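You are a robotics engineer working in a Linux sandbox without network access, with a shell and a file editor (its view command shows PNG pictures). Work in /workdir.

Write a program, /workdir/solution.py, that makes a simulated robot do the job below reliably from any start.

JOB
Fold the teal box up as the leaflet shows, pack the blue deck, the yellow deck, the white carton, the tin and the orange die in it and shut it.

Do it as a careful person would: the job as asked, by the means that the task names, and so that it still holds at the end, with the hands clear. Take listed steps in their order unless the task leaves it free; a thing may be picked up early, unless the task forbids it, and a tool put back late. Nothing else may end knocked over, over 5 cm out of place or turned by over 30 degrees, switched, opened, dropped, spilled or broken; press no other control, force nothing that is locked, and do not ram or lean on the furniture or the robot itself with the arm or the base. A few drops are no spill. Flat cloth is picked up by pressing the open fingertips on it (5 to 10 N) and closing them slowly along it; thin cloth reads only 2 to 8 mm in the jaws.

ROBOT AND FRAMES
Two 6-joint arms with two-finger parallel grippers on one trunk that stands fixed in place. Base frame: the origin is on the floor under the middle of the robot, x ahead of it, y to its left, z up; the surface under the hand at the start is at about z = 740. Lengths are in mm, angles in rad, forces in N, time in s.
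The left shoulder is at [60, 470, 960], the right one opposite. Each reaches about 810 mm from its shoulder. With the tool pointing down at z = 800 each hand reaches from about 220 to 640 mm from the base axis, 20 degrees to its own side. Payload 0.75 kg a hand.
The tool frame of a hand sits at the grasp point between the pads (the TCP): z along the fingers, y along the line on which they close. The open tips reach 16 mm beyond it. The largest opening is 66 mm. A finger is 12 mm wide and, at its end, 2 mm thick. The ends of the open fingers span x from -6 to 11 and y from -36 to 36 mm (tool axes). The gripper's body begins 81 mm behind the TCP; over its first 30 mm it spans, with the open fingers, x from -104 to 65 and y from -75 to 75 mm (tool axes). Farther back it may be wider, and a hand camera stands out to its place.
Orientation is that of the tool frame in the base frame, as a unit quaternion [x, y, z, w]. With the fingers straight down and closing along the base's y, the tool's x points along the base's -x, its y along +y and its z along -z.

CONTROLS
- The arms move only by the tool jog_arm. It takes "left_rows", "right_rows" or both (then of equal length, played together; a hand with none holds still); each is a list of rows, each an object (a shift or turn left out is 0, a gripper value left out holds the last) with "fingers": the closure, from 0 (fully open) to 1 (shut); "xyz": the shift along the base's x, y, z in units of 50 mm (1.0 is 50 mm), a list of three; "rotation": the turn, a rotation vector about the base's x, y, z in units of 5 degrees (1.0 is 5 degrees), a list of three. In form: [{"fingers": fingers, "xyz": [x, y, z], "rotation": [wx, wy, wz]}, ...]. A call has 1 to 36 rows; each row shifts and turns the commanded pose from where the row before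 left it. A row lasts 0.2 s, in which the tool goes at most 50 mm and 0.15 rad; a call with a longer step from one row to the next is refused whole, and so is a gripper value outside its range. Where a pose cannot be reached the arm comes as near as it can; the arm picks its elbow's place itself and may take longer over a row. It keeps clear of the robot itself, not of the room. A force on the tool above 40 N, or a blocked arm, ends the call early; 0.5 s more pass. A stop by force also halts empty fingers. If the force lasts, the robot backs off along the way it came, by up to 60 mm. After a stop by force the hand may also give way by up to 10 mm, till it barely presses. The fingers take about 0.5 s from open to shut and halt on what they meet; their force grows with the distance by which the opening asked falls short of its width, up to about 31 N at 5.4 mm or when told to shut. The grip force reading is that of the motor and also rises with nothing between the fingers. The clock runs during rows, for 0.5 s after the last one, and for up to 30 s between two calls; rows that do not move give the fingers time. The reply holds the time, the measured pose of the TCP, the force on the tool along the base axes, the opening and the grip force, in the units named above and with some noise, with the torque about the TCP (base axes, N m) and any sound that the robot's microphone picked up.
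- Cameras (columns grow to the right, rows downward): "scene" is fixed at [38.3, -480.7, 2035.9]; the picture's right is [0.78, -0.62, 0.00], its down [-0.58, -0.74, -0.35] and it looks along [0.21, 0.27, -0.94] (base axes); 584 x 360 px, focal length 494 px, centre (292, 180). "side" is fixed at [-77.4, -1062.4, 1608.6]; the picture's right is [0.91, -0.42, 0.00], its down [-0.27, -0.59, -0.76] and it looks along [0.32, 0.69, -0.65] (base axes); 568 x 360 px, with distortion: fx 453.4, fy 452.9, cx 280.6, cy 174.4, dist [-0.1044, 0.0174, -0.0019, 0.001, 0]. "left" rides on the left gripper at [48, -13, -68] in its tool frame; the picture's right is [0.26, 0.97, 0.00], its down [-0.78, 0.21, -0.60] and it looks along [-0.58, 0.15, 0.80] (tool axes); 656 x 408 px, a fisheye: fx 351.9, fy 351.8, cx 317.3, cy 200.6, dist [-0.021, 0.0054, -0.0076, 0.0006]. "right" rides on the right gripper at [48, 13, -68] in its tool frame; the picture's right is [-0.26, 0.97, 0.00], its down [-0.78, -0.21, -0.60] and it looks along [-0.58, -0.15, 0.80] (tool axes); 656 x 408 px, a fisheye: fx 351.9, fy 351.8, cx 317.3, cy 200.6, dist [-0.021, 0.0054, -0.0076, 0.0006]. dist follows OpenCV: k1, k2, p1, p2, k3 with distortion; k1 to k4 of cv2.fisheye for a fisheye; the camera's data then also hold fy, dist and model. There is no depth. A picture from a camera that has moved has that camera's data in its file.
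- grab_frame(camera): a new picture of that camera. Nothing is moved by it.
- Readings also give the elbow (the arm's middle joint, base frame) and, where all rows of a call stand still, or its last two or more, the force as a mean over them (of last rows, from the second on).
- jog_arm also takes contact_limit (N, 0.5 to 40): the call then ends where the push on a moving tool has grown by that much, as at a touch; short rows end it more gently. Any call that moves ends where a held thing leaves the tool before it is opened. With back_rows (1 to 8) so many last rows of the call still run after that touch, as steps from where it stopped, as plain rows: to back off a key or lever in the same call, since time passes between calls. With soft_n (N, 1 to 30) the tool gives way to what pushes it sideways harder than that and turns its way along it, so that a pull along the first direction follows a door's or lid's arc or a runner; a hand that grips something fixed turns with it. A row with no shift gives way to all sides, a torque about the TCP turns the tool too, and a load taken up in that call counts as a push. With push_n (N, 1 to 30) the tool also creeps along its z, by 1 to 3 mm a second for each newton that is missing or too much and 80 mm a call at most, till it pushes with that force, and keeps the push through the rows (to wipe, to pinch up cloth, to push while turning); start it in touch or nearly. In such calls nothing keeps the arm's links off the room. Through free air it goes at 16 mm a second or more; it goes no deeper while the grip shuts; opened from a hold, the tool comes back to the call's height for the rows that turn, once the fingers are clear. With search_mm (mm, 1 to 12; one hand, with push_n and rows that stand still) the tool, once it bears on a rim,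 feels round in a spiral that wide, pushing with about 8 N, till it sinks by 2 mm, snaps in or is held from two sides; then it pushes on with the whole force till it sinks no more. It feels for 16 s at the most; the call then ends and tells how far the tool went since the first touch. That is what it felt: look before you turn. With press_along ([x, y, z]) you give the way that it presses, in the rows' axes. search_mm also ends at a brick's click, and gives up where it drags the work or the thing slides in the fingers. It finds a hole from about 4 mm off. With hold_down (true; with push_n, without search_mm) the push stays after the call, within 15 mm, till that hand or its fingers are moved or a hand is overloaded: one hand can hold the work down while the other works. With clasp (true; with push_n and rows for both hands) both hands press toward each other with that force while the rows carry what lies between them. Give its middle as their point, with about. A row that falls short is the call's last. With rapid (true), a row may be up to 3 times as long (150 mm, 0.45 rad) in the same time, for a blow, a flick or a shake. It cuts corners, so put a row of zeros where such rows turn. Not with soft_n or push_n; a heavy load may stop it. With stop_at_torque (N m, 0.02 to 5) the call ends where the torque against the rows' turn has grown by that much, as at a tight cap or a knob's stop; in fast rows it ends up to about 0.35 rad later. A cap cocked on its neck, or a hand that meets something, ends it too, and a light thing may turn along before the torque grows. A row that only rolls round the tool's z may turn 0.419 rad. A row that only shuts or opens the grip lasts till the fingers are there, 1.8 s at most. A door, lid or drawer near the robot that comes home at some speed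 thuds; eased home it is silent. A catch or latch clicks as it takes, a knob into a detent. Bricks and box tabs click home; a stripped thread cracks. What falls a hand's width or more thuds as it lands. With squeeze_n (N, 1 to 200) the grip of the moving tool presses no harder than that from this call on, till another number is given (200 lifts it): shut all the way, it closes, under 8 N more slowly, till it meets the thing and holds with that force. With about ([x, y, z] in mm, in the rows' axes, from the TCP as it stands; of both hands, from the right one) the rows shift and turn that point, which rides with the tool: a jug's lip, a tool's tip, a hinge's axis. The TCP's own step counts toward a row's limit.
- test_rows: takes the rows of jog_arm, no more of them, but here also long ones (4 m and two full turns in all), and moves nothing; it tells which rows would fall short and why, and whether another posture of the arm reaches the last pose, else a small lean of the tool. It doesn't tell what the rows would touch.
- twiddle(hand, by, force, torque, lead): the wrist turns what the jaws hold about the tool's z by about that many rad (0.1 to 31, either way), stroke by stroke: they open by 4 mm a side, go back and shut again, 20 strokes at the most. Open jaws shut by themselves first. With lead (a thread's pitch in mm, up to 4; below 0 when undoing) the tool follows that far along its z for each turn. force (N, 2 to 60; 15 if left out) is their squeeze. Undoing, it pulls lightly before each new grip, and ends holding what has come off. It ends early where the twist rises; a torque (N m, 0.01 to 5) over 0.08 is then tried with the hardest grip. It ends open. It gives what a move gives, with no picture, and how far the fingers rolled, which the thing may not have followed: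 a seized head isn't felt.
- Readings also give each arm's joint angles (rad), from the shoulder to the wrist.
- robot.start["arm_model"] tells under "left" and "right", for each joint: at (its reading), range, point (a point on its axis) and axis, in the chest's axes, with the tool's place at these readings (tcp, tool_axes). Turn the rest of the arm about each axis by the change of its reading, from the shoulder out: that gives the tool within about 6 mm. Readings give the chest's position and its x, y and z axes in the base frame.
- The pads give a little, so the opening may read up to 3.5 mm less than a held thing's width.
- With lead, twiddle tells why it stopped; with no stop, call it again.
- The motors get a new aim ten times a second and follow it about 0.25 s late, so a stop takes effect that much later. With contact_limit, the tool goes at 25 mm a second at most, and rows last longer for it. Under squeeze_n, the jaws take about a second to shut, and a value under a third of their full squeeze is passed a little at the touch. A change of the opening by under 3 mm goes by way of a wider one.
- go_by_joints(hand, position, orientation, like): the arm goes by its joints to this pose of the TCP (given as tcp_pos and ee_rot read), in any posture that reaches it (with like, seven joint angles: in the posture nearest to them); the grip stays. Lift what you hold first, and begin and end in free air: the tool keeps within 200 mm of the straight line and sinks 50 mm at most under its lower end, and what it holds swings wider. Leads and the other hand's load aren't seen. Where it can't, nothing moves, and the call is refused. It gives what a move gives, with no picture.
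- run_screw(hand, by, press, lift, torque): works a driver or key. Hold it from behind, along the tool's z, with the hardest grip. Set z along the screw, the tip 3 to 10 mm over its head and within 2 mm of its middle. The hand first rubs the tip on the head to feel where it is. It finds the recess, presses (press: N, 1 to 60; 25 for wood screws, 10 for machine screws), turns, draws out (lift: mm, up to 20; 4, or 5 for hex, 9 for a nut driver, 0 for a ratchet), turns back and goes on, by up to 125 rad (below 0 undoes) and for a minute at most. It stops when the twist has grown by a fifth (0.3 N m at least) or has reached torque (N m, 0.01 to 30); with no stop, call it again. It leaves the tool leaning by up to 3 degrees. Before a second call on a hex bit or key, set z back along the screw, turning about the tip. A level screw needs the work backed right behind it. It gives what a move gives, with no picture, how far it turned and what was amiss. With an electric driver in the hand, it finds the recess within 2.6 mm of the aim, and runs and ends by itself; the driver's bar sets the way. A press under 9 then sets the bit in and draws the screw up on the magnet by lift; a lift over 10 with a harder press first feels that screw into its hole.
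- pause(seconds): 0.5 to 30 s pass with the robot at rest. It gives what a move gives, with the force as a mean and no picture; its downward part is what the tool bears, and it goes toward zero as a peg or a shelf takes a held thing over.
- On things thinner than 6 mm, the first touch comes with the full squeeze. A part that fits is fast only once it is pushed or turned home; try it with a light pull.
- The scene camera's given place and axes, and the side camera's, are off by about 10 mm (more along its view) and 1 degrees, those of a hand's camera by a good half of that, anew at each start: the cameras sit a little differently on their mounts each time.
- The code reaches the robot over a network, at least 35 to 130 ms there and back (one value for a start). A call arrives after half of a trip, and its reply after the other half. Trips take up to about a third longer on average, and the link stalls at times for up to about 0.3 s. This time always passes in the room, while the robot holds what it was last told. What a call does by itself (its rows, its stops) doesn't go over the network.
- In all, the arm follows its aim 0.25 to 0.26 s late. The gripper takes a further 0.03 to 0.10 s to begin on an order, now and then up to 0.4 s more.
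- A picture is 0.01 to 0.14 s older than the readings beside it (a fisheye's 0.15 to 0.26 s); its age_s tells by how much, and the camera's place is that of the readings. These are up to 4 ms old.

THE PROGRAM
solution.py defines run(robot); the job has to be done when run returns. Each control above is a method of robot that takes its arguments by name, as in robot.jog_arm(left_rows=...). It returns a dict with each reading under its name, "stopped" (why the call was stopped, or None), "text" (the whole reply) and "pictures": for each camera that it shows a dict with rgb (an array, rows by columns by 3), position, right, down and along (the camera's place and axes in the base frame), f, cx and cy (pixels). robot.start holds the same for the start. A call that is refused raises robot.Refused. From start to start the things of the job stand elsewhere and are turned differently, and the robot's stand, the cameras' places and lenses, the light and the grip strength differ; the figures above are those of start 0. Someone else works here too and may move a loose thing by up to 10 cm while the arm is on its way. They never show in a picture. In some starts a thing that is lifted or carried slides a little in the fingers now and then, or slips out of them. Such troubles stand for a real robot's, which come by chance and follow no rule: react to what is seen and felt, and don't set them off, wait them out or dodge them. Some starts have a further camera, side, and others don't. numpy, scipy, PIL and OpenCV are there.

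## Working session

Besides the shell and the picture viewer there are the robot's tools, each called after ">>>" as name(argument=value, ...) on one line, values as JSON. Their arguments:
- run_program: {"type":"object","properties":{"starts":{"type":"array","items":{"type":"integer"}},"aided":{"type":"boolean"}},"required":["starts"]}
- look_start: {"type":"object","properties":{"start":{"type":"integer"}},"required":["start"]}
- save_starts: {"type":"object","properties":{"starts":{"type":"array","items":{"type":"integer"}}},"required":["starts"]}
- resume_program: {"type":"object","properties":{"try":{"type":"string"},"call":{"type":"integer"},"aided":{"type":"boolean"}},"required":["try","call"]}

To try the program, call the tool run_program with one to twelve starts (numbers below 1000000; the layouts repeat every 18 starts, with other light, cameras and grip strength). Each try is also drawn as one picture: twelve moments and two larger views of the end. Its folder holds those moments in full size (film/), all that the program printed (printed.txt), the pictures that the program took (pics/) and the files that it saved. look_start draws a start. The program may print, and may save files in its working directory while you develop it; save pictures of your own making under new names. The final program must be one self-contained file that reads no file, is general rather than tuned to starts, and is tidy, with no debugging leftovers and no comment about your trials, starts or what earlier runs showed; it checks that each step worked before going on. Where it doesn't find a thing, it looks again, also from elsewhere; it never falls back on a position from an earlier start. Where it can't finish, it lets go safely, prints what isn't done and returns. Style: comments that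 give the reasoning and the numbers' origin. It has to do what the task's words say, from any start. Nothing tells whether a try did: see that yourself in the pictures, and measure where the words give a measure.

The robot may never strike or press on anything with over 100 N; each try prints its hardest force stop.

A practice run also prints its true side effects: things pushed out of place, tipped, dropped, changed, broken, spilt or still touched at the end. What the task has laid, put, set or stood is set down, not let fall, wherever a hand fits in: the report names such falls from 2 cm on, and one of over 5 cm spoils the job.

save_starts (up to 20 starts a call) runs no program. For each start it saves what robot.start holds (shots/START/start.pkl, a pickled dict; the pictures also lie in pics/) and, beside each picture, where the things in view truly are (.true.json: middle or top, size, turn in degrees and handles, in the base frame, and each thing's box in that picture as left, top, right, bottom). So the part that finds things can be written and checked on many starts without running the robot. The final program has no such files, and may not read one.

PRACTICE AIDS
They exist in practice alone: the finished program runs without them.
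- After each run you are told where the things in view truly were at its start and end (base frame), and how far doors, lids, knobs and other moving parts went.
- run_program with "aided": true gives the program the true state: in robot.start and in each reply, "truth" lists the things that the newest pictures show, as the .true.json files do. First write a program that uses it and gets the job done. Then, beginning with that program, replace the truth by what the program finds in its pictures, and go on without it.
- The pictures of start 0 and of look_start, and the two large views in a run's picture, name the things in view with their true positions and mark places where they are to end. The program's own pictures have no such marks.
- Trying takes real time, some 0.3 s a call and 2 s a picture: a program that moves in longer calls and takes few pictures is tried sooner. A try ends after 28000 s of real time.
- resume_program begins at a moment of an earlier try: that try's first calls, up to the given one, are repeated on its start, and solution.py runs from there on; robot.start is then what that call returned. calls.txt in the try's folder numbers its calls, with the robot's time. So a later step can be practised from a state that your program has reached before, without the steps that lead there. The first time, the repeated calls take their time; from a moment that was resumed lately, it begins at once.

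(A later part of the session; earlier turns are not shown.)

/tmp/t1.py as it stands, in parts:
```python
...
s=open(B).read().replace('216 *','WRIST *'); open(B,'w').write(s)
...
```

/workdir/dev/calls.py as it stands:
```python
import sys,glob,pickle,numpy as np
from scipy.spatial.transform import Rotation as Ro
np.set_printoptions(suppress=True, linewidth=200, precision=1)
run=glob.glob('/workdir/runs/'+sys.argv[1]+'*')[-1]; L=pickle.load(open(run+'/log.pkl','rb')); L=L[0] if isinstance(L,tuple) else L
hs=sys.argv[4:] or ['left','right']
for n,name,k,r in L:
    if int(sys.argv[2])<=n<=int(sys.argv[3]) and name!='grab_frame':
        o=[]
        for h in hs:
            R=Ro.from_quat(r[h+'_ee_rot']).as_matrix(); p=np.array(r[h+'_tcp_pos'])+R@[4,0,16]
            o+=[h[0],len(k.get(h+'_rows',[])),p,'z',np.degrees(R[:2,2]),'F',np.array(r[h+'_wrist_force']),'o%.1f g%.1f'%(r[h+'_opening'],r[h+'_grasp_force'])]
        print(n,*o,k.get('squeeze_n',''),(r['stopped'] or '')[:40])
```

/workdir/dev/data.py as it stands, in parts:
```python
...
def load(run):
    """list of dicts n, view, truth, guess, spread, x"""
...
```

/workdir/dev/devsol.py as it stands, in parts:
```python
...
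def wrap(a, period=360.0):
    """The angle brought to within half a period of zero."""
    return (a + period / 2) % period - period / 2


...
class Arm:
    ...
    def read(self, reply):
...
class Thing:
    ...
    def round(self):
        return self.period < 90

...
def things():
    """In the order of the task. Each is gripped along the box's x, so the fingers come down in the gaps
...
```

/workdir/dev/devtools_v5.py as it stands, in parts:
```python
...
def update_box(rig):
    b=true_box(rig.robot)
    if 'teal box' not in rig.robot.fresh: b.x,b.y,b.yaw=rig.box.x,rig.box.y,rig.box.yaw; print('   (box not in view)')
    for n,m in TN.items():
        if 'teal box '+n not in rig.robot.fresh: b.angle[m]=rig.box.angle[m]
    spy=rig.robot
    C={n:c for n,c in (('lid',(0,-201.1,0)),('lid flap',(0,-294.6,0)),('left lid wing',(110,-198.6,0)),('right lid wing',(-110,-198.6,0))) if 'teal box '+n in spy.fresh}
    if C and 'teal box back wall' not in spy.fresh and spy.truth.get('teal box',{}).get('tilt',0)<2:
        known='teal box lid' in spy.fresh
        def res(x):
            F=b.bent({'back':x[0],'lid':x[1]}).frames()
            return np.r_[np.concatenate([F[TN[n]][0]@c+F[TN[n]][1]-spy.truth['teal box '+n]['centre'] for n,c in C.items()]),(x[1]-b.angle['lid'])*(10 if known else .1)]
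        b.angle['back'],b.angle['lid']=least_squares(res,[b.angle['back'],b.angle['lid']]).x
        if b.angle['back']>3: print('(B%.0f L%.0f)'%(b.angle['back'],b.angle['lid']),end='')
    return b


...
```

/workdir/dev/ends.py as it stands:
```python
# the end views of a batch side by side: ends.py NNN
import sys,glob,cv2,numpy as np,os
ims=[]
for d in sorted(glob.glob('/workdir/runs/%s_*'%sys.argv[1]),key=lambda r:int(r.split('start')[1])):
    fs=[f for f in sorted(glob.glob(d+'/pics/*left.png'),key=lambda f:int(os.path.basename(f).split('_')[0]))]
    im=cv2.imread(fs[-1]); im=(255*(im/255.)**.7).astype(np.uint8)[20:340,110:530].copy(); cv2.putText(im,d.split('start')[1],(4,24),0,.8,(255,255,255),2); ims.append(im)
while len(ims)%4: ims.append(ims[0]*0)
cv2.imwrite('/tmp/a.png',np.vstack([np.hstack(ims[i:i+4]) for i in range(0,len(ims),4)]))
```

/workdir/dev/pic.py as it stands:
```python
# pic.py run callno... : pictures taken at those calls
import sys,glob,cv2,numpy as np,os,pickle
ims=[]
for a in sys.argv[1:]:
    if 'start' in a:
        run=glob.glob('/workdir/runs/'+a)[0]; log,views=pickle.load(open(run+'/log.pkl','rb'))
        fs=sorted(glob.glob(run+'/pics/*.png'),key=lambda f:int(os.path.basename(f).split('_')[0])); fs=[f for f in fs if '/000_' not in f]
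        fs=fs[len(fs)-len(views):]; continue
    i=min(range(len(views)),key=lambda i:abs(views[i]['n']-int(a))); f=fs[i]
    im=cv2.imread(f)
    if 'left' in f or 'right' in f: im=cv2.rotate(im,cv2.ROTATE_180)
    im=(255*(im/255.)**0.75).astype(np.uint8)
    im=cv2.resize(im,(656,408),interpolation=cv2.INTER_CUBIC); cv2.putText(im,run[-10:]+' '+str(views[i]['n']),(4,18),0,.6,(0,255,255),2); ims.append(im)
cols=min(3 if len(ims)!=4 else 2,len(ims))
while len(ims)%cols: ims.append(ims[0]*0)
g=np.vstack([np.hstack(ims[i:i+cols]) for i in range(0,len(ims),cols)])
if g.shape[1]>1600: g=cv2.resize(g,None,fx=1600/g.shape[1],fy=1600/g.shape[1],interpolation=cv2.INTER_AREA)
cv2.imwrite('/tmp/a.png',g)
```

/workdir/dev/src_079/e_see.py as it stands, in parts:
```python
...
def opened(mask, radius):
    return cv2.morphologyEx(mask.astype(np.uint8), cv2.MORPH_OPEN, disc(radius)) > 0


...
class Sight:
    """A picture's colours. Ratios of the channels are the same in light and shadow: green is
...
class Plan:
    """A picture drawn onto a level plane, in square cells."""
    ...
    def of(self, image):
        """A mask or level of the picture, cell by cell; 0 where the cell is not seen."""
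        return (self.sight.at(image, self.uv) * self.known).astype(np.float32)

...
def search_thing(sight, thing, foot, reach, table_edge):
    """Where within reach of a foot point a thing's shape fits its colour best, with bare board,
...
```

```bash
cd /workdir; for r in 5005 5009; do echo "# $r"; sed -n '/== set_down/,$p' runs/080_start$r/trace.txt | sed 's/ B-[0-9]*//; s/ P-[0-9]*//' | cut -c1-330 | head -42; done
```

```text
# 5005
== set_down 299 t=899
pick 2
<blue 0.77 67,161,4 e-4,-4,0 > right 20 w52 [310r 9,-35,59 o52 SEE 0.88/1514 dz-1 e-3,0,1 | 350,-87,0 ]
h4 [313r 6,-37,91 o66 SEE 0.72/1177 dz-0 e-4,1,1 L+11 | 350,-87,0 ]
<blue 0.65 4,-35,-1 e-4,-2,-1 > <yell 0.94 -22,153,-4 e-4,-2,0 > <yell 0.77 -24,150,-5 e-6,-6,-1 > right 12 w52 [328r -34,-23,63 o52 BLIND 0.58/821 dz-0 e-2,3,0 | 350,-87,0 ]
h21 BALK [332r -30,146,90 o66 SEE 1.00/343 dz0 e-6,0,-1 | 353,-83,0 ]
<yell 0.83 -29,149,-2 e-4,-2,0 >   !! 333 row 5 (right): force on tool passed its limit at 40 N (readings are fr
  !! 334  left hand out of reach, approached as far as the arm can: row 7 (row 7: the arm would meet the other arm; short by 3.0 m
[335l 20,214,260 o64 BLIND 1.00/240 dz-1 e3,-6,-1 | 353,-83,0 ]
  !! 337  left hand out of reach, approached as far as the arm can: row 2 (row 2: the arm would meet the other arm; short by 36.0 
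[338l 20,213,259 o64 BLIND 1.00/242 dz-1 e4,-8,0 | 353,-83,0 ]
  !! 340  left hand out of reach, approached as far as the arm can: row 2 (row 2: the arm would meet the other arm; short by 14.0 
[341l 20,212,259 o64 BLIND 1.00/236 dz-1 e3,-8,0 | 353,-83,0 ]
  !! 343  left hand out of reach, approached as far as the arm can: row 2 (row 2: the arm would meet the other arm; short by 17.0 
[344l 20,212,259 o64 BLIND 1.00/233 dz-1 e4,-7,0 | 353,-83,0 ]
  !! 346  left hand out of reach, approached as far as the arm can: row 2 (row 2: the arm would meet the other arm; short by 37.0 
[347l 20,212,258 o64 BLIND 1.00/231 dz-1 e4,-7,0 | 353,-83,0 ]
  !! 349  left hand out of reach, approached as far as the arm can: row 2 (row 2: the arm would meet the other arm; short by 19.0 
[350l 19,211,258 o64 BLIND 0.96/229 dz-1 e7,-6,-1 | 353,-83,0 ]
RETRY the box can't be seen well 
   !! 353 row 4 (right): force on tool passed its limit at 40 N (readings are fr
[357r -39,-118,262 o66 SEE 0.94/1245 dz1 e-1,-3,0 L+5 | 353,-83,0 ]
<yell 0.85 -32,152,-3 e-4,-3,0 > right 12 w52 [364r -36,-26,57 o52 BLIND 0.55/805 dz-1 e-3,-1,0 | 353,-83,0 ]
h18 [367r -31,-24,92 o66 BLIND 0.52/941 dz-0 e-2,-1,0 | 354,-81,0 B=36 ]
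<yell 0.74 -29,-10,19 e4,11,18 tilt29 > <yell 0.78 -36,-11,1 e-3,9,0 tilt29 > right 0 w41 [374r -28,-12,90 o66 SEE 0.74/996 dz0 e-3,-2,0 | 356,-77,1 ]
<yell 0.74 -29,-13,0 e0,9,0 tilt42 > <yell 0.76 -28,-14,0 e1,8,0 tilt42 > right 0 w19 [381r -30,-12,88 o66 SEE 0.76/1048 dz-1 e-2,-2,0 | 363,-73,0 ]
<yell 0.37 -35,-18,1 e-8,3,-88 tilt90 > <yell 0.01 -35,-18,1 e-8,3,-88 tilt90 > <yell 0.06 -35,-18,1 e-8,3,-88 tilt90 > <yell 0.20 -35,-18,1 e-8,3,-88 tilt90 > <yell 0.06 -35,-18,1 e-8,3,-88 tilt90 > <yell 0.27 -35,-18,1 e-8,3,-88 tilt90 > <yell 0.03 -35,-18,1 e-8,3,-88 tilt90 > <yell 0.62 -9,-37,0 e18,-16,-89 tilt90 > <yell 0.3
 [456r -34,-116,263 o66 SEE 0.92/1200 dz1 e0,-4,0 | 363,-73,0 ]
RETRY the yellow deck is not in its place in the box 
 FAILED the yellow deck is not in its place in the box
# 5009
== set_down 368 t=1071
pick 0
<blue 0.67 98,145,3 e0,4,1 > left 31 w52 [376l 4,-15,62 o52 SEE 0.83/638 dz-4 e2,-4,-1 s++5 | 357,-83,0 ]
h3 [379l 8,-32,85 o66 SEE 0.81/1002 dz-4 e3,0,-1 | 357,-84,0 ]
<blue 0.49 6,-37,-1 e-2,7,0 > <yell 0.74 -4,138,-5 e-7,0,-2 > right 12 w52 [388r -38,-25,58 o52 BLIND 0.57/834 dz-1 e-2,4,0 | 357,-84,0 ]
h20 BALK [392r 3,131,91 o66 SEE 0.91/311 dz-1 e-4,2,0 s++5 | 359,-82,0 ]
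<yell 0.81 3,133,-5 e-7,1,-1 > [395l -61,121,226 o66 SEE 0.97/1073 dz-2 e6,-3,0 L+10 | 359,-82,0 ]
<blue 0.77 9,-43,3 e4,-2,5 > <blue 0.89 2,-37,-3 e-3,4,-1 > right 0 w52 [403r 42,-29,62 o52 SEE 0.65/868 dz-1 e-1,4,1 s++6 | 360,-82,0 ]
h-2 [406r 36,-35,90 o66 SEE 0.79/861 dz-1 e-1,4,0 | 360,-82,0 ]
<blue 0.89 35,-36,2 e-4,2,-1 > <yell 0.87 7,136,-5 e-26,-10,-1 > right 12 w0 [414r 13,133,86 o66 BLIND 0.86/239 dz-1 e-5,2,0 | 360,-82,0 ]
<yell 0.89 22,149,-3 e-7,1,0 > <yell 0.83 22,148,-4 e-7,0,-1 > right 12 w52 [424r -35,-27,58 o52 BLIND 0.56/835 dz-1 e-2,4,0 | 360,-82,0 ]
h-1 [427r -37,-41,93 o66 BLIND 0.57/1023 dz-1 e-2,4,0 L+10 | 360,-82,0 ]
<yell 0.86 -38,-33,0 e-4,1,0 > BUMP -12 -18 6
<whit 0.84 10,233,4 e3,0,0 > left 20 w40 [443l 47,28,71 o40 BLIND 0.36/269 dz1 e11,15,-5 | 348,-95,6 ]
BALK [446l 13,240,89 o66 BLIND 0.59/632 dz2 e8,9,-3 L+9 | 348,-95,6 ]
<whit 0.73 11,235,5 e3,1,-1 > [448l -34,138,226 o66 SEE 0.96/824 dz-1 e6,-3,0 L+10 | 348,-95,6 ]
<blue 0.81 36,-36,6 e5,-5,3 > <yell 0.93 -38,-33,-1 e3,-4,-1 > <whit 0.79 40,253,0 e3,1,0 > left 20 w40 [455l 49,27,71 o40 SEE 0.69/497 dz-4 e4,-3,-1 | 348,-95,6 ]
h10 [458l 48,38,86 o66 SEE 0.94/891 dz-3 e2,2,-1 | 354,-103,4 ]
<whit 0.78 51,21,6 e3,-7,3 tilt21 > <whit 0.89 44,31,3 e-5,3,0 tilt21 > <tin 0.85 123,248,-3 e4,1,0 > left 12 w45 [469l -48,29,68 o45 SEE 1.00/1100 dz-3 e3,1,-1 | 354,-103,4 ]
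h-2 [472l -41,29,86 o66 SEE 0.95/1199 dz-3 e3,2,0 | 354,-103,4 ]
<tin 0.75 -41,29,0 e1,3,0 > <oran 0.80 83,341,14 e4,-1,5 > left 20 w24 [479l 2,20,68 o24 SEE 0.96/564 dz-4 e3,1,-1 | 354,-103,4 ]
h-2 [482l 3,25,86 o66 SEE 0.90/1007 dz-3 e2,1,-1 | 354,-103,4 ]
<oran 0.57 4,29,3 e0,4,4 > [484l -42,124,227 o66 SEE 0.96/865 dz-1 e5,-3,0 L+9 | 354,-103,4 ]
<blue 0.66 40,-33,0 e6,0,-2 > <yell 0.94 -36,-32,0 e3,-3,0 > <whit 0.83 67,24,0 e13,-8,1 tilt21 > <tin 0.84 -45,28,0 e3,-4,0 > <oran 0.58 6,25,9 e5,-5,11 > <whit 0.87 50,37,-2 e-4,4,-1 tilt21 > [490l -43,119,226 o66 SEE 0.95/877 dz-1 e5,-3,0 L+9 | 354,-103,4 ]
<blue 0.67 40,-34,0 e6,-1,-2 > <yell 0.94 -36,-32,0 e3,-3,0 > <whit 0.82 67,24,1 e14,-8,2 tilt21 > <tin 0.82 -44,27,0 e4,-4,0 > <oran 0.60 6,26,9 e5,-4,11 > <whit 0.87 50,36,-2 e-4,3,-1 tilt21 > [496l -42,119,226 o66 SEE 0.95/866 dz-1 e5,-3,0 L+9 | 354,-103,4 ]
<blue 0.71 41,-34,0 e7,-1,-2 > <yell 0.94 -36,-31,0 e3,-2,0 > <whit 0.84 67,24,0 e13,-7,1 tilt21 > <tin 0.80 -43,26,0 e5,-5,0 > <oran 0.58 6,25,9 e5,-5,11 > <whit 0.72 55,30,89 e1,-2,-90 tilt21 > <whit 0.72 50,36,-6 e-4,4,-5 tilt21 > [504l -40,119,227 o66 SEE 0.95/875 dz-1 e5,-3,0 L+9 | 354,-103,4 ]
<blue 0.70 40,-35,2 e6,-2,0 > <yell 0.92 -36,-32,-1 e3,-3,-1 > <whit 0.85 65,24,0 e11,-7,1 tilt21 > <tin 0.82 -43,27,0 e5,-4,0 > <oran 0.78 5,28,2 e4,-2,4 > <whit 0.78 49,36,-2 e-5,4,-1 tilt21 > [510l -41,118,226 o66 SEE 0.96/878 dz-1 e4,-3,0 L+9 | 354,-103,4 ]
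<blue 0.70 39,-35,4 e5,-2,2 > <yell 0.94 -36,-31,0 e3,-2,0 > <whit 0.85 64,24,2 e11,-7,3 tilt21 > <tin 0.81 -44,27,0 e3,-4,0 > <oran 0.77 5,27,2 e3,-2,4 > <whit 0.78 50,36,0 e-4,4,1 tilt21 > [516l -41,120,228 o66 SEE 0.96/868 dz-1 e4,-3,0 L+8 | 354,-103,4 ]
<blue 0.70 40,-36,4 e6,-3,2 > <yell 0.93 -36,-32,0 e3,-3,0 > <whit 0.85 65,24,0 e11,-8,1 tilt21 > <tin 0.82 -44,28,0 e3,-3,0 > <oran 0.78 6,27,2 e4,-3,4 > <whit 0.78 49,36,-2 e-5,3,-1 tilt21 > [522l -40,119,227 o66 SEE 0.95/869 dz-1 e4,-3,0 L+8 | 354,-103,4 ]
<blue 0.69 40,-34,2 e5,-1,0 > <yell 0.92 -36,-32,-1 e2,-3,-1 > <whit 0.85 64,25,2 e10,-7,3 tilt21 > <tin 0.81 -44,28,0 e3,-4,0 > <oran 0.76 5,28,2 e3,-2,4 > <whit 0.80 50,36,-1 e-5,3,0 tilt21 > [528l -43,120,226 o66 SEE 0.97/1030 dz-0 e4,-3,0 L+8 | 354,-103,4 ]
<blue 0.69 39,-35,4 e4,-2,2 > <yell 0.93 -36,-31,-1 e2,-2,-1 > <whit 0.85 64,24,-2 e9,-7,-1 tilt21 > <tin 0.84 -44,28,0 e3,-3,0 > <oran 0.78 6,27,2 e4,-2,4 > <whit 0.79 50,36,-2 e-5,4,-1 tilt21 > [534l -40,119,228 o66 SEE 0.96/1015 dz0 e3,-3,0 L+8 | 354,-103,4 ]
<blue 0.70 40,-34,0 e4,-1,-2 > <yell 0.94 -35,-31,-1 e2,-2,-1 > <whit 0.85 65,24,2 e9,-8,3 tilt21 > <tin 0.83 -43,28,0 e3,-3,0 > <oran 0.78 6,28,2 e3,-2,4 > <whit 0.80 51,37,-2 e-5,4,-1 tilt21 > [540l -42,119,226 o66 SEE 0.96/1042 dz-0 e3,-2,0 L+8 | 354,-103,4 ]
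<blue 0.70 40,-34,1 e5,-1,-1 > <yell 0.94 -35,-31,0 e3,-2,0 > <whit 0.85 64,25,-2 e9,-6,-1 tilt21 > <tin 0.85 -43,29,0 e3,-2,0 > <oran 0.78 6,27,2 e4,-2,4 > <whit 0.78 51,36,-2 e-5,4,-1 tilt21 > [546l -41,121,227 o66 SEE 0.96/1014 dz0 e3,-3,0 L+8 | 354,-103,4 ]
<blue 0.73 41,-35,1 e6,-2,-1 > <yell 0.91 -35,-32,-1 e3,-4,-1 > <whit 0.85 66,23,2 e12,-9,3 tilt21 > <tin 0.84 -42,28,0 e4,-3,0 > <oran 0.78 7,27,2 e5,-3,4 > RETRY the white carton is not in its place in the box 
 [549r -31,-117,251 o66 SEE 0.86/1124 dz-0 e-1,2,0 L+6 | 354,-103,4 ]
RETRY the white carton is not in its place in the box 
 [551r -35,-115,251 o66 SEE 0.87/1149 dz-1 e0,2,0 L+6 | 354,-103,4 ]
RETRY the white carton is not in its place in the box 
 FAILED the white carton is not in its place in the box
```

```bash
cd /workdir; for r in 4138 5004 5007 5012 5014 5019; do echo "# $r"; sed -n '/== set_down/,/== pack/p' runs/080_start$r/trace.txt | tr '\n' ' ' | sed -E 's/\[[0-9]+[lr] [^]]*SEE[^]]*\]//g; s/\[[0-9]+[lr] [^]]*BLIND ([0-9.]+)[^]]*\]/B\1/g; s/<([a-z])[a-z]* [0-9.]+ ([-0-9,]+) e[-0-9,]+ /<\1\2/g; s/  +/ /g' | cut -c1-1300; echo;  sed -n '/== pack/,$p' runs/080_start$r/trace.txt | grep -E "RETRY|!!|BUMP" | cut -c1-100; tail -3 runs/080_start$r/trace.txt | head -1 | cut -c1-200; done
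```

```text
# 4138
== set_down 319 t=941 pick 1 <b238,256,-86> <b237,249,-86> <b235,249,-85> left 36 w52 h3 <b38,-39,1> <y224,151,-90> left 31 w52 h6 <y-32,-5,1> <w128,146,-83> left 20 w40 h3 <w50,28,-2> <t131,247,1> left 12 w46 h17 BALK B1.00 <t138,250,1> <b39,-39,3> <y-31,-6,0> <w55,21,5> <y-32,1,0> right 0 w52 B0.58 h0 B0.59 <y-35,-34,1> <t139,255,1> left 12 w45 h-1 <t-40,21,0> BUMP -12 -18 6 <o47,195,14> <o45,195,16> left 12 w24 B0.27 BALK B0.43 <o43,197,11> <b39,-38,1> <y-33,-36,1> <w51,27,-1> <t-42,25,0> <o80,212,8> left 20 w24 h0 <o1,26,0> <o-3,22,-3> <b39,-38,1> <y-33,-36,0> <w51,27,-1> <t-44,21,0> <o2,24,2> == pack 434 t=1180 

BUMP -6 -2 -5
[484l -51,118,222 o66 SEE 0.95/1118 dz-4 e7,-9,1 be+-8 | 343,-86,-4 ]
# 5004
== set_down 324 t=990 pick 0 <b187,248,-88> left 36 w52 h-2 <b5,-31,1> <y182,151,86> left 26 w52 h18 BALK B0.00 <y184,154,86> <b6,-36,6> <b2,-31,1> right 0 w52 h-1 <b34,-33,-1> <y177,170,85> left 31 w52 h2 <y-33,-36,1> BUMP -12 -18 6 <w74,170,-85> left 26 w40 B0.40 BALK B0.16 <w74,168,-84> <b36,-31,6> <y-33,-36,-1> <w83,152,-86> left 20 w40 h-0 <w47,18,-1> <w46,29,0> <t87,246,1> left 12 w45 h-2 <t-44,34,-1> <o-2,200,10> left 20 w24 h-0 <o3,23,4> <b38,-31,-2> <y-32,-34,-1> <w54,33,0> <t-46,32,0> <o4,26,2> == pack 443 t=1245 

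BUMP -6 -2 5
[493l -35,108,215 o66 SEE 0.91/1229 dz-1 e6,-11,0 | 340,-96,0 ]
# 5007
== set_down 319 t=937 pick 0 <b10,341,2> left 26 w52 h0 <b6,-40,0> <y105,337,-4> left 20 w52 B0.71 h18 BALK <y97,345,-3> <b8,-45,5> <b6,-34,-2> right 0 w52 B0.60 h-2 B0.54 <b35,-37,2> <y99,363,-3> left 26 w52 h1 <y-32,-40,0> BUMP -12 -18 6 <w97,255,5> left 20 w40 B0.32 BALK <w105,256,5> <b38,-46,5> <y-31,-45,0> <w109,242,4> left 20 w40 h0 <w48,27,2> <t9,235,0> left 12 w45 h-0 <t-44,30,0> <o57,144,13> left 12 w24 h-2 <o4,24,2> <b38,-44,4> <y-31,-43,-1> <w53,22,1> <t-44,30,0> <o5,24,3> == pack 425 t=1171 

BUMP -6 -2 5
[474l -47,120,227 o66 SEE 0.95/1211 dz-1 e3,-10,-1 be+-6 | 348,-87,2 ]
# 5012
== set_down 346 t=1018 pick 0 <b179,262,-86> left 20 w52 h-2 <b3,-36,1> <y180,167,88> left 12 w52 B0.71 h19 BALK B0.00 <y182,171,88> <b3,-39,4> <b2,-36,1> right 0 w52 B0.58 h-2 B0.59 <b37,-35,0> <y176,190,88> left 20 w52 h0 <y-34,-41,0> BUMP -12 -18 6 <w76,183,-85> left 20 w40 B0.42 BALK B0.00 <w77,185,-85> <b39,-40,5> <y-34,-43,-1> <w86,167,-85> left 12 w40 h3 <w48,33,1> <t85,263,1> left 0 w45 h-2 <t-44,24,0> <o-1,214,14> left 0 w24 h-2 <o3,28,-1> <b37,-40,3> <y-34,-45,0> <w51,31,0> <t-46,24,0> <o3,25,-3> == pack 467 t=1265 

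BUMP -6 -2 5
[524l -15,63,245 o66 SEE 0.92/1308 dz-2 e2,-1,0 | 338,-59,4 ]
# 5014
== set_down 339 t=970 pick 2 <b243,269,-87> left 20 w52 h-0 <b4,-33,0> <y242,175,87> left 20 w52 h20 BALK B0.00 <y245,180,87> <b4,-37,3> <b2,-31,-1> right 0 w52 B0.59 h-0 B0.60 <b36,-34,-1> <y240,198,87> left 20 w52 h2 <y-34,-35,-1> BUMP -12 -18 6 <w138,193,-85> left 20 w40 B0.32 BALK B0.00 <w140,197,-86> <b38,-40,6> <y-34,-40,1> <w147,177,-86> left 12 w40 h-3 <w46,31,1> <t143,272,1> left 0 w45 h-0 <t-39,27,0> <o58,224,13> left 0 w24 h-1 <o2,26,3> <b37,-40,5> <y-33,-43,1> <w50,26,4> <t-43,24,0> <o2,22,4> == pack 460 t=1222 

BUMP -10 -22 6
  !! 501 row 3 (left): held thing left tool
[511l -18,64,249 o66 SEE 0.92/1342 dz-2 e8,5,1 | 339,-63,-1 ]
# 5019
== set_down 327 t=952 pick 1 <b-44,354,5> left 26 w52 h0 <b34,-36,0> <y51,352,-3> left 12 w52 h-0 <y-34,-2,0> <w54,252,7> left 12 w40 h-3 <w47,35,0> <t-43,245,0> left 0 w45 h16 BALK <t-37,252,-1> <b37,-44,2> <y-34,-5,1> <w46,33,0> <y-31,0,1> right 0 w52 !! 383 row 8 (right): held thing left tool <y-32,-5,1> <y-32,-5,1> right 0 w52 B0.57 h-2 B0.56 <y-38,-34,0> <t-38,247,-1> left 0 w45 h-2 <t-45,27,0> BUMP -12 -18 6 <o14,150,-2> <o11,156,14> <oran -0.04 11,156,14 e3,-3,-1 > <o10,156,15> <oran -0.02 10,156,15 e2,-3,0 > <o11,155,18> <o11,155,18> <o10,156,14> <o10,156,14> <o10,156,17> <o9,161,18> left 12 w24 B0.39 BALK B0.39 <o10,159,17> <b36,-35,2> <y-37,-31,1> <w47,37,0> <t-47,30,0> <o8,160,22> left 12 w24 h-3 <o4,27,-2> <b37,-43,-1> <y-38,-35,-1> <w53,34,1> <t-46,25,0> <o4,23,-1> == pack 463 t=1210 

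BUMP -6 -2 -5
[509l -27,66,249 o66 SEE 0.93/1493 dz-2 e3,-1,0 | 339,-60,-4 ]
```

```bash
cd /workdir; python3 dev/ends.py 080; python3 dev/calls.py 080_start5005 331 334 2>&1 | cut -c1-250; cat dev/sum.sh
```

```text
331 l 0 [330.6 173.3 976.4] z [  0.4 -29.5] F [ 0.8  0.9 -1. ] o65.9 g0.0 r 10 [320.1  70.8 833.9] z [ 0.3 15.6] F [ 0.8  0.  -2.2] o66.0 g0.1  
333 l 0 [ 340.6  166.7 1012.1] z [  4.  -33.1] F [-0.7  0.4  1.4] o65.9 g0.0 r 22 [316.9  39.  882.1] z [-3.6  5.8] F [3.2 5.7 1. ] o66.0 g0.1  stopped in row 5 (right hand): the force
334 l 15 [ 368.9  135.8 1004.1] z [  6.8 -24.3] F [ 2.2 22.2 14.3] o63.8 g0.1 r 0 [331.7  16.7 869.9] z [-4.3  2.8] F [ -2.1 -18.1 -13.2] o66.0 g0.0  
#!/bin/bash
for d in /workdir/runs/$1_*; do echo $(basename $d) $(grep -o "== [a-z_]* [0-9]* t=[0-9]*" $d/trace.txt | awk '{print substr($2,1,5) substr($4,2)}') $(grep -o "\(FAILED\|RETRY\).*" $d/trace.txt | cut -c1-80); done
```

```bash
cd /workdir; cp /tmp/a.png /tmp/ends.png; sed -n '/BUMP -12/,/BALK/p' runs/080_start5019/trace.txt | cut -c1-600; grep -n grab runs/080_start5019/calls.txt | sed -n '1,400p' | awk -F: '$1>405 && $1<452' | cut -c1-90
```

```text
<tin 0.85 -45,27,0 e3,0,0 > BUMP -12 -18 6
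<oran 0.00 14,150,-2 e6,-8,-17 > <oran 0.91 11,156,14 e3,-3,-1 > <oran -0.04 11,156,14 e3,-3,-1 > <oran 0.90 10,156,15 e2,-3,0 > <oran -0.02 10,156,15 e2,-3,0 > <oran 0.90 11,155,18 e3,-4,3 > <oran 0.03 11,155,18 e3,-4,3 > <oran 0.92 10,156,14 e2,-3,-1 > <oran 0.00 10,156,14 e2,-3,-1 > <oran 0.90 10,156,17 e2,-3,2 > <oran 0.75 9,161,18 e1,2,3 > left 12 w24 [439l 3,25,73 o24 BLIND 0.39/169 dz-3 e2,15,-5 P-10 | 334,-79,7 ]
BALK [442l 13,157,87 o66 BLIND 0.39/318 dz3 e11,10,-5 P-10 L+11 | 334,-79,7 ]
407:407 1110.6 s grab_frame
414:414 1129.1 s grab_frame
416:416 1132.2 s grab_frame
418:418 1134.8 s grab_frame
420:420 1137.3 s grab_frame
422:422 1139.9 s grab_frame
424:424 1142.4 s grab_frame
426:426 1145.0 s grab_frame
428:428 1147.2 s grab_frame
430:430 1149.7 s grab_frame
432:432 1152.1 s grab_frame
434:434 1154.6 s grab_frame
439:439 1162.0 s grab_frame
442:442 1170.3 s grab_frame
444:444 1173.0 s grab_frame
451:451 1190.1 s grab_frame
```

View /tmp/ends.png

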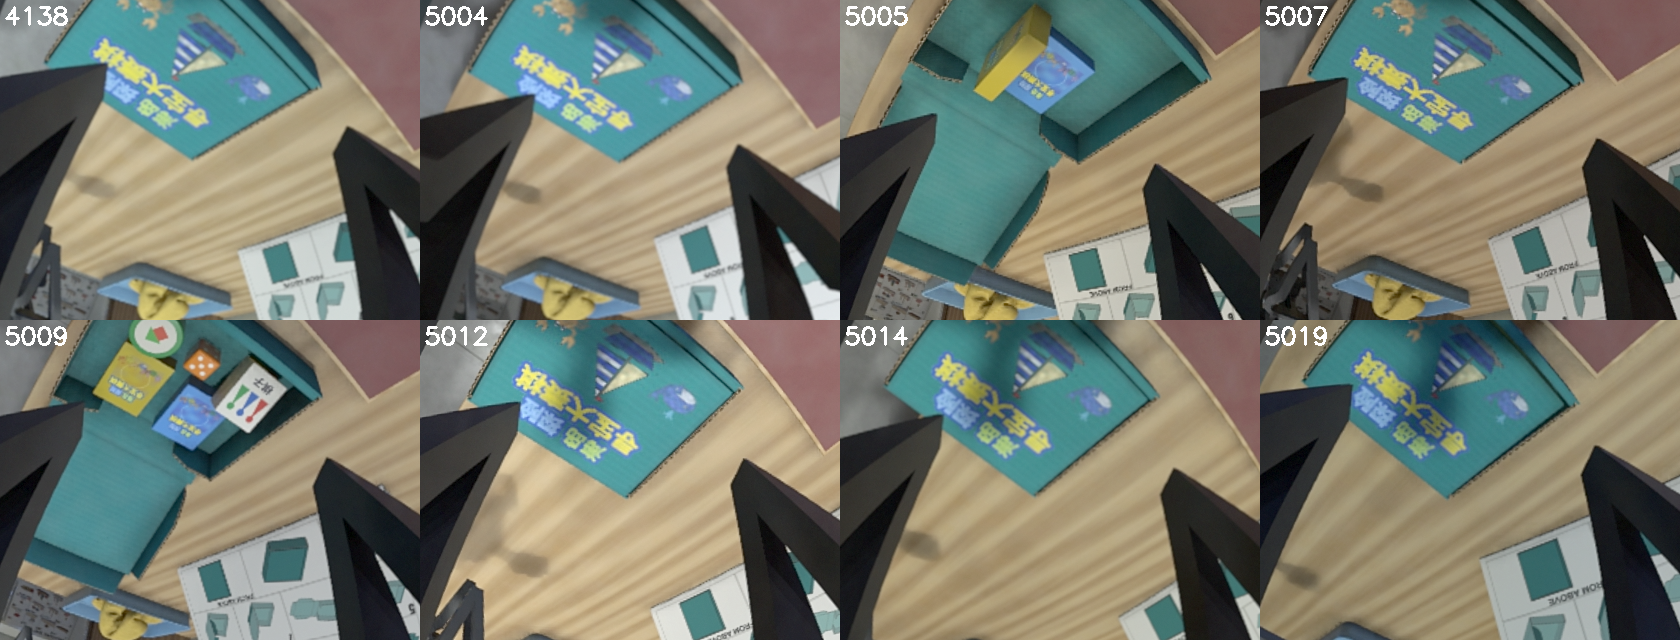

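```bash
cd /workdir; python3 dev/pic.py 080_start5019 414 418 434 416; grep -n "def search_thing" -B2 -A62 src/e_see.py; sed -n 1,50p src/e_see.py; cat dev/data.py
```

```text
376-
377-
378:def search_thing(sight, thing, foot, reach, table_edge):
379-    """Where within reach of a foot point a thing's shape fits its colour best, with bare board,
380-    table or card round it. Gives x, y and yaw, and the share of the best score that could be."""
381-    owns, bare = thing.colour(sight.green, sight.blue), maroon(sight) | wooden(sight) | sight.teal
382-    yaws = [thing.yaw] if thing.round else np.arange(0, thing.period, 10)
383-    # The shape as seen depends on the place, so the search is done over, more and more finely.
384-    for reach, cell, turns in ((reach, 2.0, (-8, -4, 0, 4, 8)), (15, 1.0, (-2, -1, 0, 1, 2)), (4, 0.8, ())):
385-        plan = Plan(sight, foot[:2] - reach - 120, foot[:2] + reach + 120, cell, foot[2] + thing.size[2])
386-        evidence = -plan.of(bare)
387-        # Filling each patch covers the print on it. Larger patches are the tubs or the leaflet.
388-        on_table = plan.places[..., 0] > table_edge + 20
389-        for patch in (patch for own in owns for patch in outlines(opened(plan.of(own) * on_table, 1))):
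390-            if cell * max(cv2.minAreaRect(patch)[1]) < np.linalg.norm(thing.size) + 25:
391-                cv2.fillConvexPoly(evidence, cv2.convexHull(patch), 1.0)
392-        around = np.where(plan.of(np.any(owns, axis=0)), evidence, -plan.of(bare))
393-        place, share = plan.search(evidence, around, foot[:2], 70, lambda yaw: [thing.corners(foot, yaw)],
394-                                   yaws, 6, reach)
395-        foot, yaws = np.r_[place[:2], foot[2]], yaws if thing.round else place[2] + np.array(turns)
396-    return place, share


# ---------------------------------------------------------------- seeing

# Two hulls round a finger, from its tip: tool x, distance from the pad, tool z.
FINGER = ([(6.5, -1, 1.5), (-6.5, -1, 1.5), (6.5, 3, 1.5), (-22, 0, -75), (14, 21, -40), (20, 0, -80), (-22, 20, -75)],
          [(x, *yz) for x in (-22, 20) for yz in ((12, -48), (31, -46), (43, -57), (50, -100), (3, -100))])


def disc(radius):
    return cv2.getStructuringElement(cv2.MORPH_ELLIPSE, (2 * radius + 1,) * 2)


def opened(mask, radius):
    return cv2.morphologyEx(mask.astype(np.uint8), cv2.MORPH_OPEN, disc(radius)) > 0


def grown(mask, radius):
    return cv2.dilate(mask.astype(np.uint8), disc(radius)) > 0


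def outlines(mask):
    return cv2.findContours(mask.astype(np.uint8), cv2.RETR_EXTERNAL, cv2.CHAIN_APPROX_SIMPLE)[0]


class Sight:
    """A picture's colours. Ratios of the channels are the same in light and shadow: green is
    log(G / R), blue is log(B / G). A colour cast shifts them by about 0.1."""

    def __init__(self, view):
        self.view = view
        smooth = cv2.GaussianBlur(view.rgb.astype(np.float32), (0, 0), 0.8)
        self.light = smooth.max(2)
        self.green, self.blue = np.moveaxis(np.diff(np.log(smooth + 8), axis=2), 2, 0)
        # The card is much greener than red, and about as blue as green. The blue tub and deck lie to one
        # side of that, the green tin to the other.
        too_blue, too_yellow = self.blue - 0.45 * np.maximum(self.green, 0.3) - 0.08, -0.17 - self.blue
        self.tealness = self.green - 2 * np.maximum(np.maximum(too_blue, too_yellow), 0)
        robot = np.zeros(self.light.shape, np.uint8)
        for side in (-1, 1) if view.tips is not None else ():
            for hull in FINGER:
                corners = (np.array(hull) + [0, view.opening / 2, 0]) * [1, side, 1] @ view.tool.T + view.tips
                points = np.linspace(corners[:, None], corners[None], 8).reshape(-1, 3)
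                cv2.fillConvexPoly(robot, cv2.convexHull(view.project(points).astype(np.int32)), 1)
        arms = np.zeros_like(robot)
        for centre, radius in view.balls:
            d = centre - view.pos
            if unit(d) @ view.R[2] > 0.2:
                size = int(1.15 * view.f[0] * radius / np.linalg.norm(d))
                cv2.circle(arms, view.project(centre)[0].astype(int).tolist(), size, 1, -1)
exec(open('/workdir/dev/shots.py').read())
import glob,os
def load(run):
    """list of dicts n, view, truth, guess, spread, x"""
    run=sorted(glob.glob('/workdir/runs/'+run))[-1]
    log,views=pickle.load(open(run+'/log.pkl','rb'))
    fs=[f for f in sorted(glob.glob(run+'/pics/*.png'),key=lambda f:int(os.path.basename(f).split('_')[0])) if '/000_' not in f]
    for d,f in zip(views,fs[-len(views):]):
        v=View.__new__(View); v.__dict__.update(d['view']); assert v.name in f
        v.rgb=cv2.imread(f)[...,::-1].copy(); d['view']=v
    return views
def bright(v): return (255*(v.rgb/255.)**.7).astype(np.uint8).copy()
def dots(im,uv,c):
    for u in uv: cv2.circle(im,tuple(np.round(u).astype(int).tolist()),1,c,-1)
def label(im,txt):
    im=cv2.resize(im,(656,408)); cv2.putText(im,txt,(4,20),0,.6,(255,255,255),2); return im
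def draw(fit,x,txt=''):
    im=bright(fit.view); im[fit.sight.hidden]//=2
    for u in fit.uv.round().astype(int): im[min(u[1],im.shape[0]-1),min(u[0],im.shape[1]-1)]=(255,255,0)
    dots(im,fit.borders(x)[0],(255,0,0)); return label(im,txt)
def refit(d): return BoxFit(Sight(d['view']),BoxFit.box(d['guess']),d['spread'])
```

View /tmp/a.png

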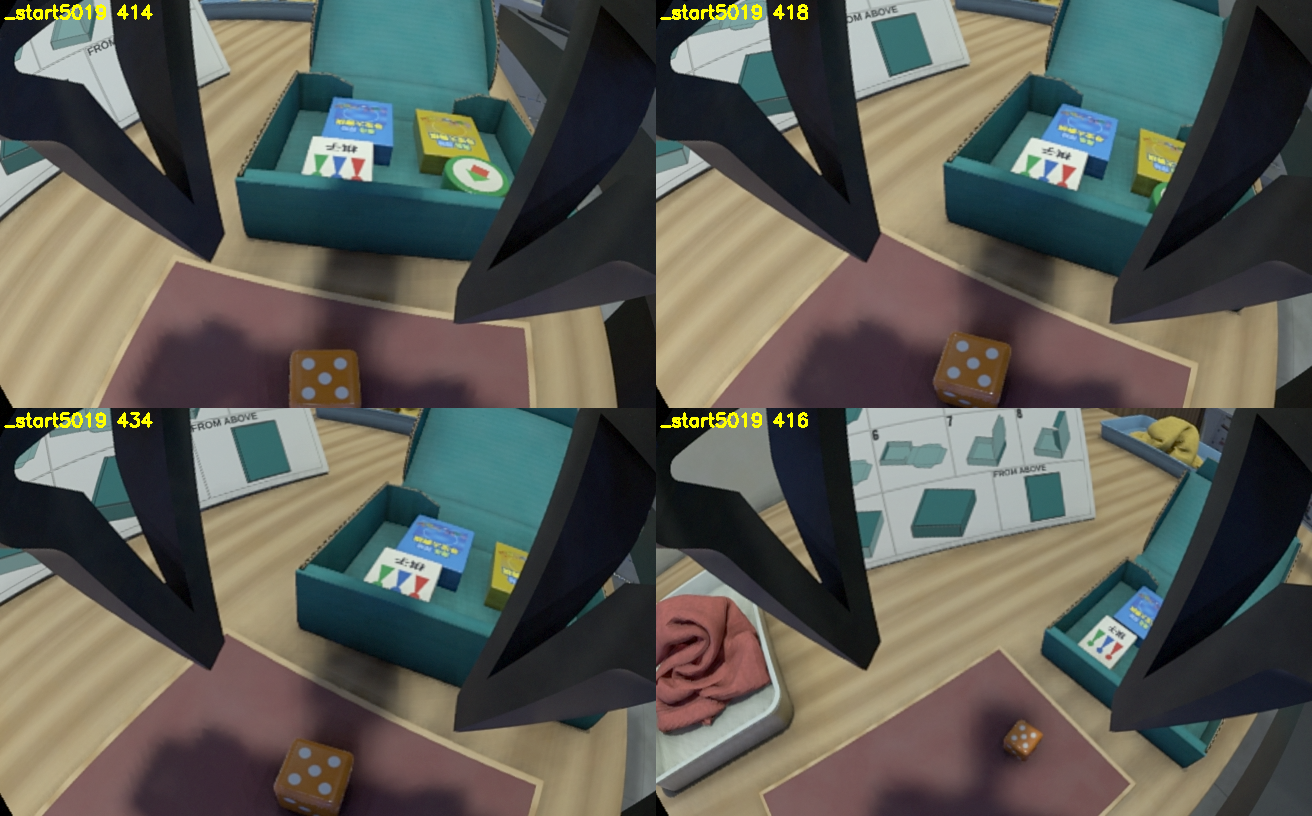

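```bash
cd /workdir; sed -n 50,66p src/e_see.py; grep -n "^class Plan" -A48 src/e_see.py; cat > /tmp/t.py <<'E'
exec(open('/workdir/dev/data.py').read())
V={d['n']:d for d in load('080_start5019')}
ims=[]
for n in (414,418,434):
    d=V[n]; s=Sight(d['view']); th=things()[4]; t=d['truth']['orange die']
    foot=np.r_[t['centre'][:2],749.]
    plan=Plan(s,foot[:2]-50,foot[:2]+50,2.0,774)
    row=[]
    for m in [*th.colour(s.green,s.blue),s.hidden]:
        a=plan.of(m); row+= [a*255, opened(a,1)*255]
    ims.append(np.hstack([cv2.resize(np.array(r,np.uint8),(200,200),interpolation=0) for r in row]))
    print(n,search_thing(s,th,foot,130,180),search_thing(s,th,foot+[1,1,0],130,180),search_thing(s,th,foot,15,180))
cv2.imwrite('/tmp/a.png',np.vstack(ims))
E
python3 /tmp/t.py
```

```text
                cv2.circle(arms, view.project(centre)[0].astype(int).tolist(), size, 1, -1)
        # The arms are grey: what is coloured shows between their parts.
        grey = (np.abs(self.green) < 0.3) & (np.abs(self.blue - 0.08) < 0.25)
        self.hidden = (robot > 0) | (arms > 0) & grown(opened(grey, 1), 3)
        self.teal = (self.tealness > 0.33) & ~self.hidden
        # The things' paler colours are told apart against the table's wood, which takes out the cast.
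        # Without a cast the wood has green -0.15 and blue -0.30.
        table = wooden(self) & ~self.hidden
        if table.mean() > 0.02:
            self.green = self.green - np.median(self.green[table]) - 0.15
            self.blue = self.blue - np.median(self.blue[table]) - 0.30

    def at(self, mask, uv, outside=False):
        """The mask at these pixels."""
        u, v = np.round(np.moveaxis(uv, -1, 0)).astype(int)
        inside = (u > 1) & (v > 1) & (u < mask.shape[1] - 2) & (v < mask.shape[0] - 2)
        return np.where(inside, mask[v * inside, u * inside], outside)
291:class Plan:
292-    """A picture drawn onto a level plane, in square cells."""
293-
294-    def __init__(self, sight, low, high, cell, z=TABLE):
295-        self.sight, self.low, self.cell, self.z = sight, vec(*low), cell, z
296-        self.places = np.moveaxis(np.mgrid[low[0]:high[0]:cell, low[1]:high[1]:cell], 0, 2)
297-        points = np.insert(self.places.astype(float), 2, z, axis=2)
298-        self.uv = sight.view.project(points.reshape(-1, 3)).reshape(self.places.shape)
299-        self.known = ~sight.at(sight.hidden, self.uv, True)
300-
301-    def of(self, image):
302-        """A mask or level of the picture, cell by cell; 0 where the cell is not seen."""
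303-        return (self.sight.at(image, self.uv) * self.known).astype(np.float32)
304-
305-    def stencil(self, shapes, centre, size):
306-        """The cells that these convex shapes cover as the camera sees them."""
307-        eye, mask = self.sight.view.pos, np.zeros((2 * size + 1,) * 2, np.uint8)
308-        for corners in shapes:
309-            flat = eye + (corners - eye) * ((self.z - eye[2]) / np.minimum(corners[:, 2:] - eye[2], -20))
310-            cells = (flat[:, :2] - centre) / self.cell + size
311-            cv2.fillConvexPoly(mask, cv2.convexHull((16 * cells[:, ::-1]).astype(np.int32)), 1, shift=4)
312-        return mask
313-
314-    def search(self, evidence, around, centre, radius, shapes, yaws, band, reach=np.inf):
315-        """The place and yaw at which shapes(yaw), drawn about the centre, cover the most evidence
316-        and have the least in a band round them. Also gives the share of the best that could be."""
317-        size, best = int((radius + band) / self.cell), (-np.inf,)
318-        afar = np.linalg.norm(self.places - centre, axis=2) > reach
319-        for yaw in yaws:
320-            inside = self.stencil(shapes(yaw), centre, size).astype(np.float32)
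321-            rim = np.float32(0.7) * (grown(inside, int(band / self.cell)) - inside)
322-            scores = (cv2.matchTemplate(np.pad(evidence, size), inside, cv2.TM_CCORR)
323-                      - cv2.matchTemplate(np.pad(around, size), rim, cv2.TM_CCORR) - 1e6 * afar)
324-            cell = np.unravel_index(scores.argmax(), scores.shape)
325-            best = max(best, (scores.max(), scores.max() / (inside + rim).sum(), *self.places[cell], yaw))
326-        return vec(*best[2:]), best[1]
327-
328-
329-WORKSPACE = (150, -720), (760, 560)     # the part of the table that the arms reach
330-BOARD = 9.0                             # the thickness of the board on which the things lie
331-
332-
333-def search_box(sight, box, yaws):
334-    """Where the box with its present folds best covers what is teal. No part of the blank lies over 340 mm
335-    from the middle of its floor."""
336-    plan = Plan(sight, *WORKSPACE, 4)
337-
338-    def shapes(yaw):
339-        frames = Box(box.x, box.y, yaw).bent(box.angle).frames()
414 (array([346.,  47.,  10.]), np.float64(-0.005642747471076205)) (array([355., 100.,  18.]), np.float64(0.6458064905654174)) (array([355., 100.,  18.]), np.float64(0.6458064905654174))
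418 (array([354.,  49.,   7.]), np.float64(-0.019815850673133188)) (array([353.,  48.,   4.]), np.float64(-0.03690730154373109)) (array([354.2,  98.8,  10. ]), np.float64(0.7279492920028403))
434 (array([355.,  98.,  10.]), np.float64(0.7255738281799291)) (array([354.,  99.,  18.]), np.float64(0.744860368460117)) (array([354.,  99.,  18.]), np.float64(0.744860368460117))
```

View /tmp/a.png

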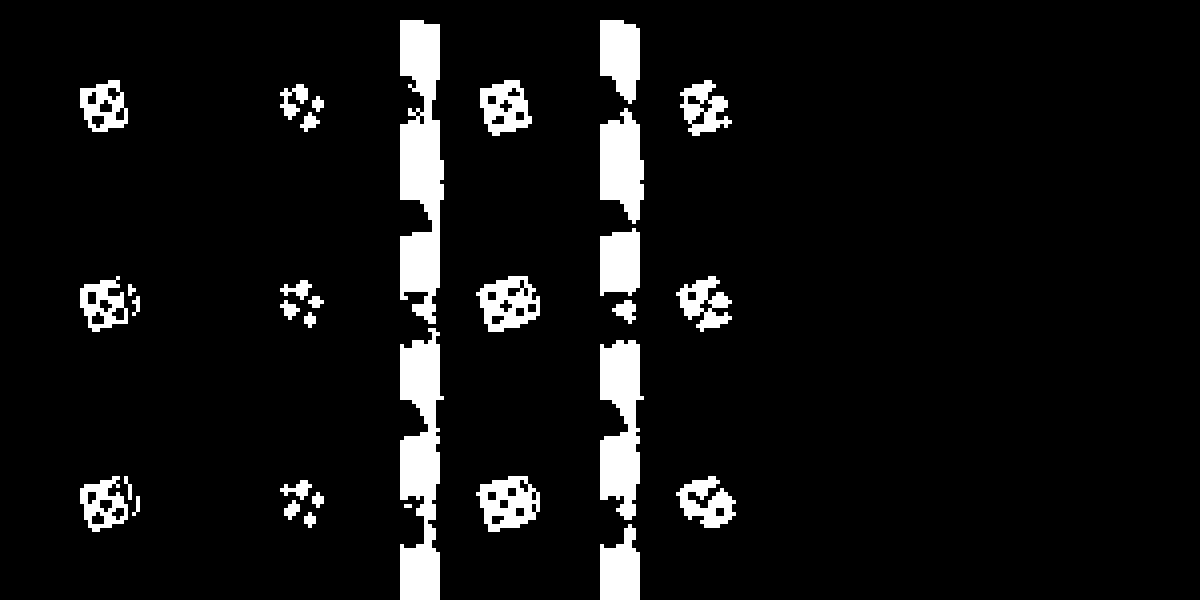

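```bash
cd /workdir; cat > /tmp/t.py <<'E'
exec(open('/workdir/dev/data.py').read())
import inspect,sys
src=open('/workdir/src/e_see.py').read(); src=src[src.index('def search_thing'):]
G=search_thing.__globals__; old=search_thing
exec('''
def filled(mask, size):
    _, labels, stats, _ = cv2.connectedComponentsWithStats((mask == 0).astype(np.uint8), connectivity=4)
    return (mask > 0) | (stats[labels, cv2.CC_STAT_AREA] < size)
'''+src.replace('def search_thing','def st2').replace('opened(plan.of(own) * on_table, 1)','opened(filled(plan.of(own) * on_table, 60 / cell ** 2), 1)'),G)
new=G['st2']; rng=np.random.default_rng(0); res=[]
for run in sys.argv[1:]:
    for d in load(run):
        v=d['view']; s=None
        for th in things():
            t=d['truth'].get(th.name)
            if not t or t['tilt']>3: continue
            foot=np.r_[t['centre'][:2],round(t['centre'][2]-th.size[2]/2)]
            if v.name!='scene' and (np.linalg.norm((v.tips-foot)[:2])>(60 if v.tips[2]<860 else 170) or d['n']<300): continue
            lid=d['truth'].get('teal box lid')
            if foot[2]<746 and lid and lid['now']>30: continue
            s=s or Sight(v); f=foot+[*rng.normal(size=2)*4,0]; r=[]
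            for fn in (old,new):
                p,sh=fn(s,th,f,130,180); r+=[sh,np.linalg.norm(p[:2]-foot[:2]),0 if th.round else abs(wrap(p[2]-t['yaw'],th.period))]
            res.append((run,d['n'],v.name,th.name,*r))
pickle.dump(res,open('/tmp/res%s.pkl'%sys.argv[1],'wb'))
E
R=$(ls runs | grep ^080_); time (OMP_NUM_THREADS=1 python3 /tmp/t.py $(echo $R | cut -d' ' -f1-4) & OMP_NUM_THREADS=1 python3 /tmp/t.py $(echo $R | cut -d' ' -f5-8); wait)
cat > /tmp/u.py <<'E'
import pickle,glob,numpy as np
res=sum((pickle.load(open(f,'rb')) for f in glob.glob('/tmp/res080*.pkl')),[])
for n in sorted({r[3] for r in res}):
  for cam in ('scene','hand'):
    a=np.array([r[4:] for r in res if r[3]==n and (r[2]=='scene')==(cam=='scene')])
    print(n,cam,len(a),*['| miss %d false %d share %.2f err %.1f yaw %.1f/%.1f'%((b[:,0]<.5).sum(),((b[:,0]>.5)&(b[:,1]>20)).sum(),np.median(b[:,0]),np.median(b[b[:,0]>.5,1]),np.median(b[b[:,0]>.5,2]),np.max(b[b[:,0]>.5,2])) for b in (a[:,:3],a[:,3:])])
E
python3 /tmp/u.py
```

```text
blue deck scene 31 | miss 6 false 8 share 0.88 err 14.0 yaw 1.0/3.0 | miss 6 false 8 share 0.88 err 14.0 yaw 1.0/3.0
blue deck hand 109 | miss 17 false 0 share 0.74 err 5.6 yaw 1.0/86.0 | miss 17 false 0 share 0.74 err 5.6 yaw 1.0/86.0
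orange die scene 31 | miss 0 false 6 share 0.77 err 15.5 yaw 9.0/24.0 | miss 0 false 6 share 0.77 err 15.5 yaw 9.0/24.0
orange die hand 116 | miss 42 false 1 share 0.65 err 6.7 yaw 2.0/37.0 | miss 41 false 1 share 0.66 err 6.6 yaw 2.0/37.0
tin scene 31 | miss 6 false 6 share 0.68 err 14.2 yaw 0.0/0.0 | miss 6 false 6 share 0.68 err 14.2 yaw 0.0/0.0
tin hand 97 | miss 20 false 1 share 0.82 err 6.4 yaw 0.0/0.0 | miss 20 false 1 share 0.82 err 6.4 yaw 0.0/0.0
white carton scene 31 | miss 6 false 6 share 0.90 err 14.4 yaw 1.0/5.0 | miss 6 false 6 share 0.90 err 14.4 yaw 1.0/5.0
white carton hand 97 | miss 15 false 1 share 0.77 err 6.2 yaw 1.0/88.0 | miss 15 false 1 share 0.77 err 6.2 yaw 1.0/88.0
yellow deck scene 31 | miss 6 false 8 share 0.91 err 14.1 yaw 1.0/5.0 | miss 6 false 8 share 0.91 err 14.1 yaw 1.0/5.0
yellow deck hand 103 | miss 11 false 1 share 0.84 err 5.4 yaw 1.0/5.0 | miss 11 false 1 share 0.84 err 5.4 yaw 1.0/5.0
real	1m6.625s
user	2m4.255s
sys	0m2.440s
```

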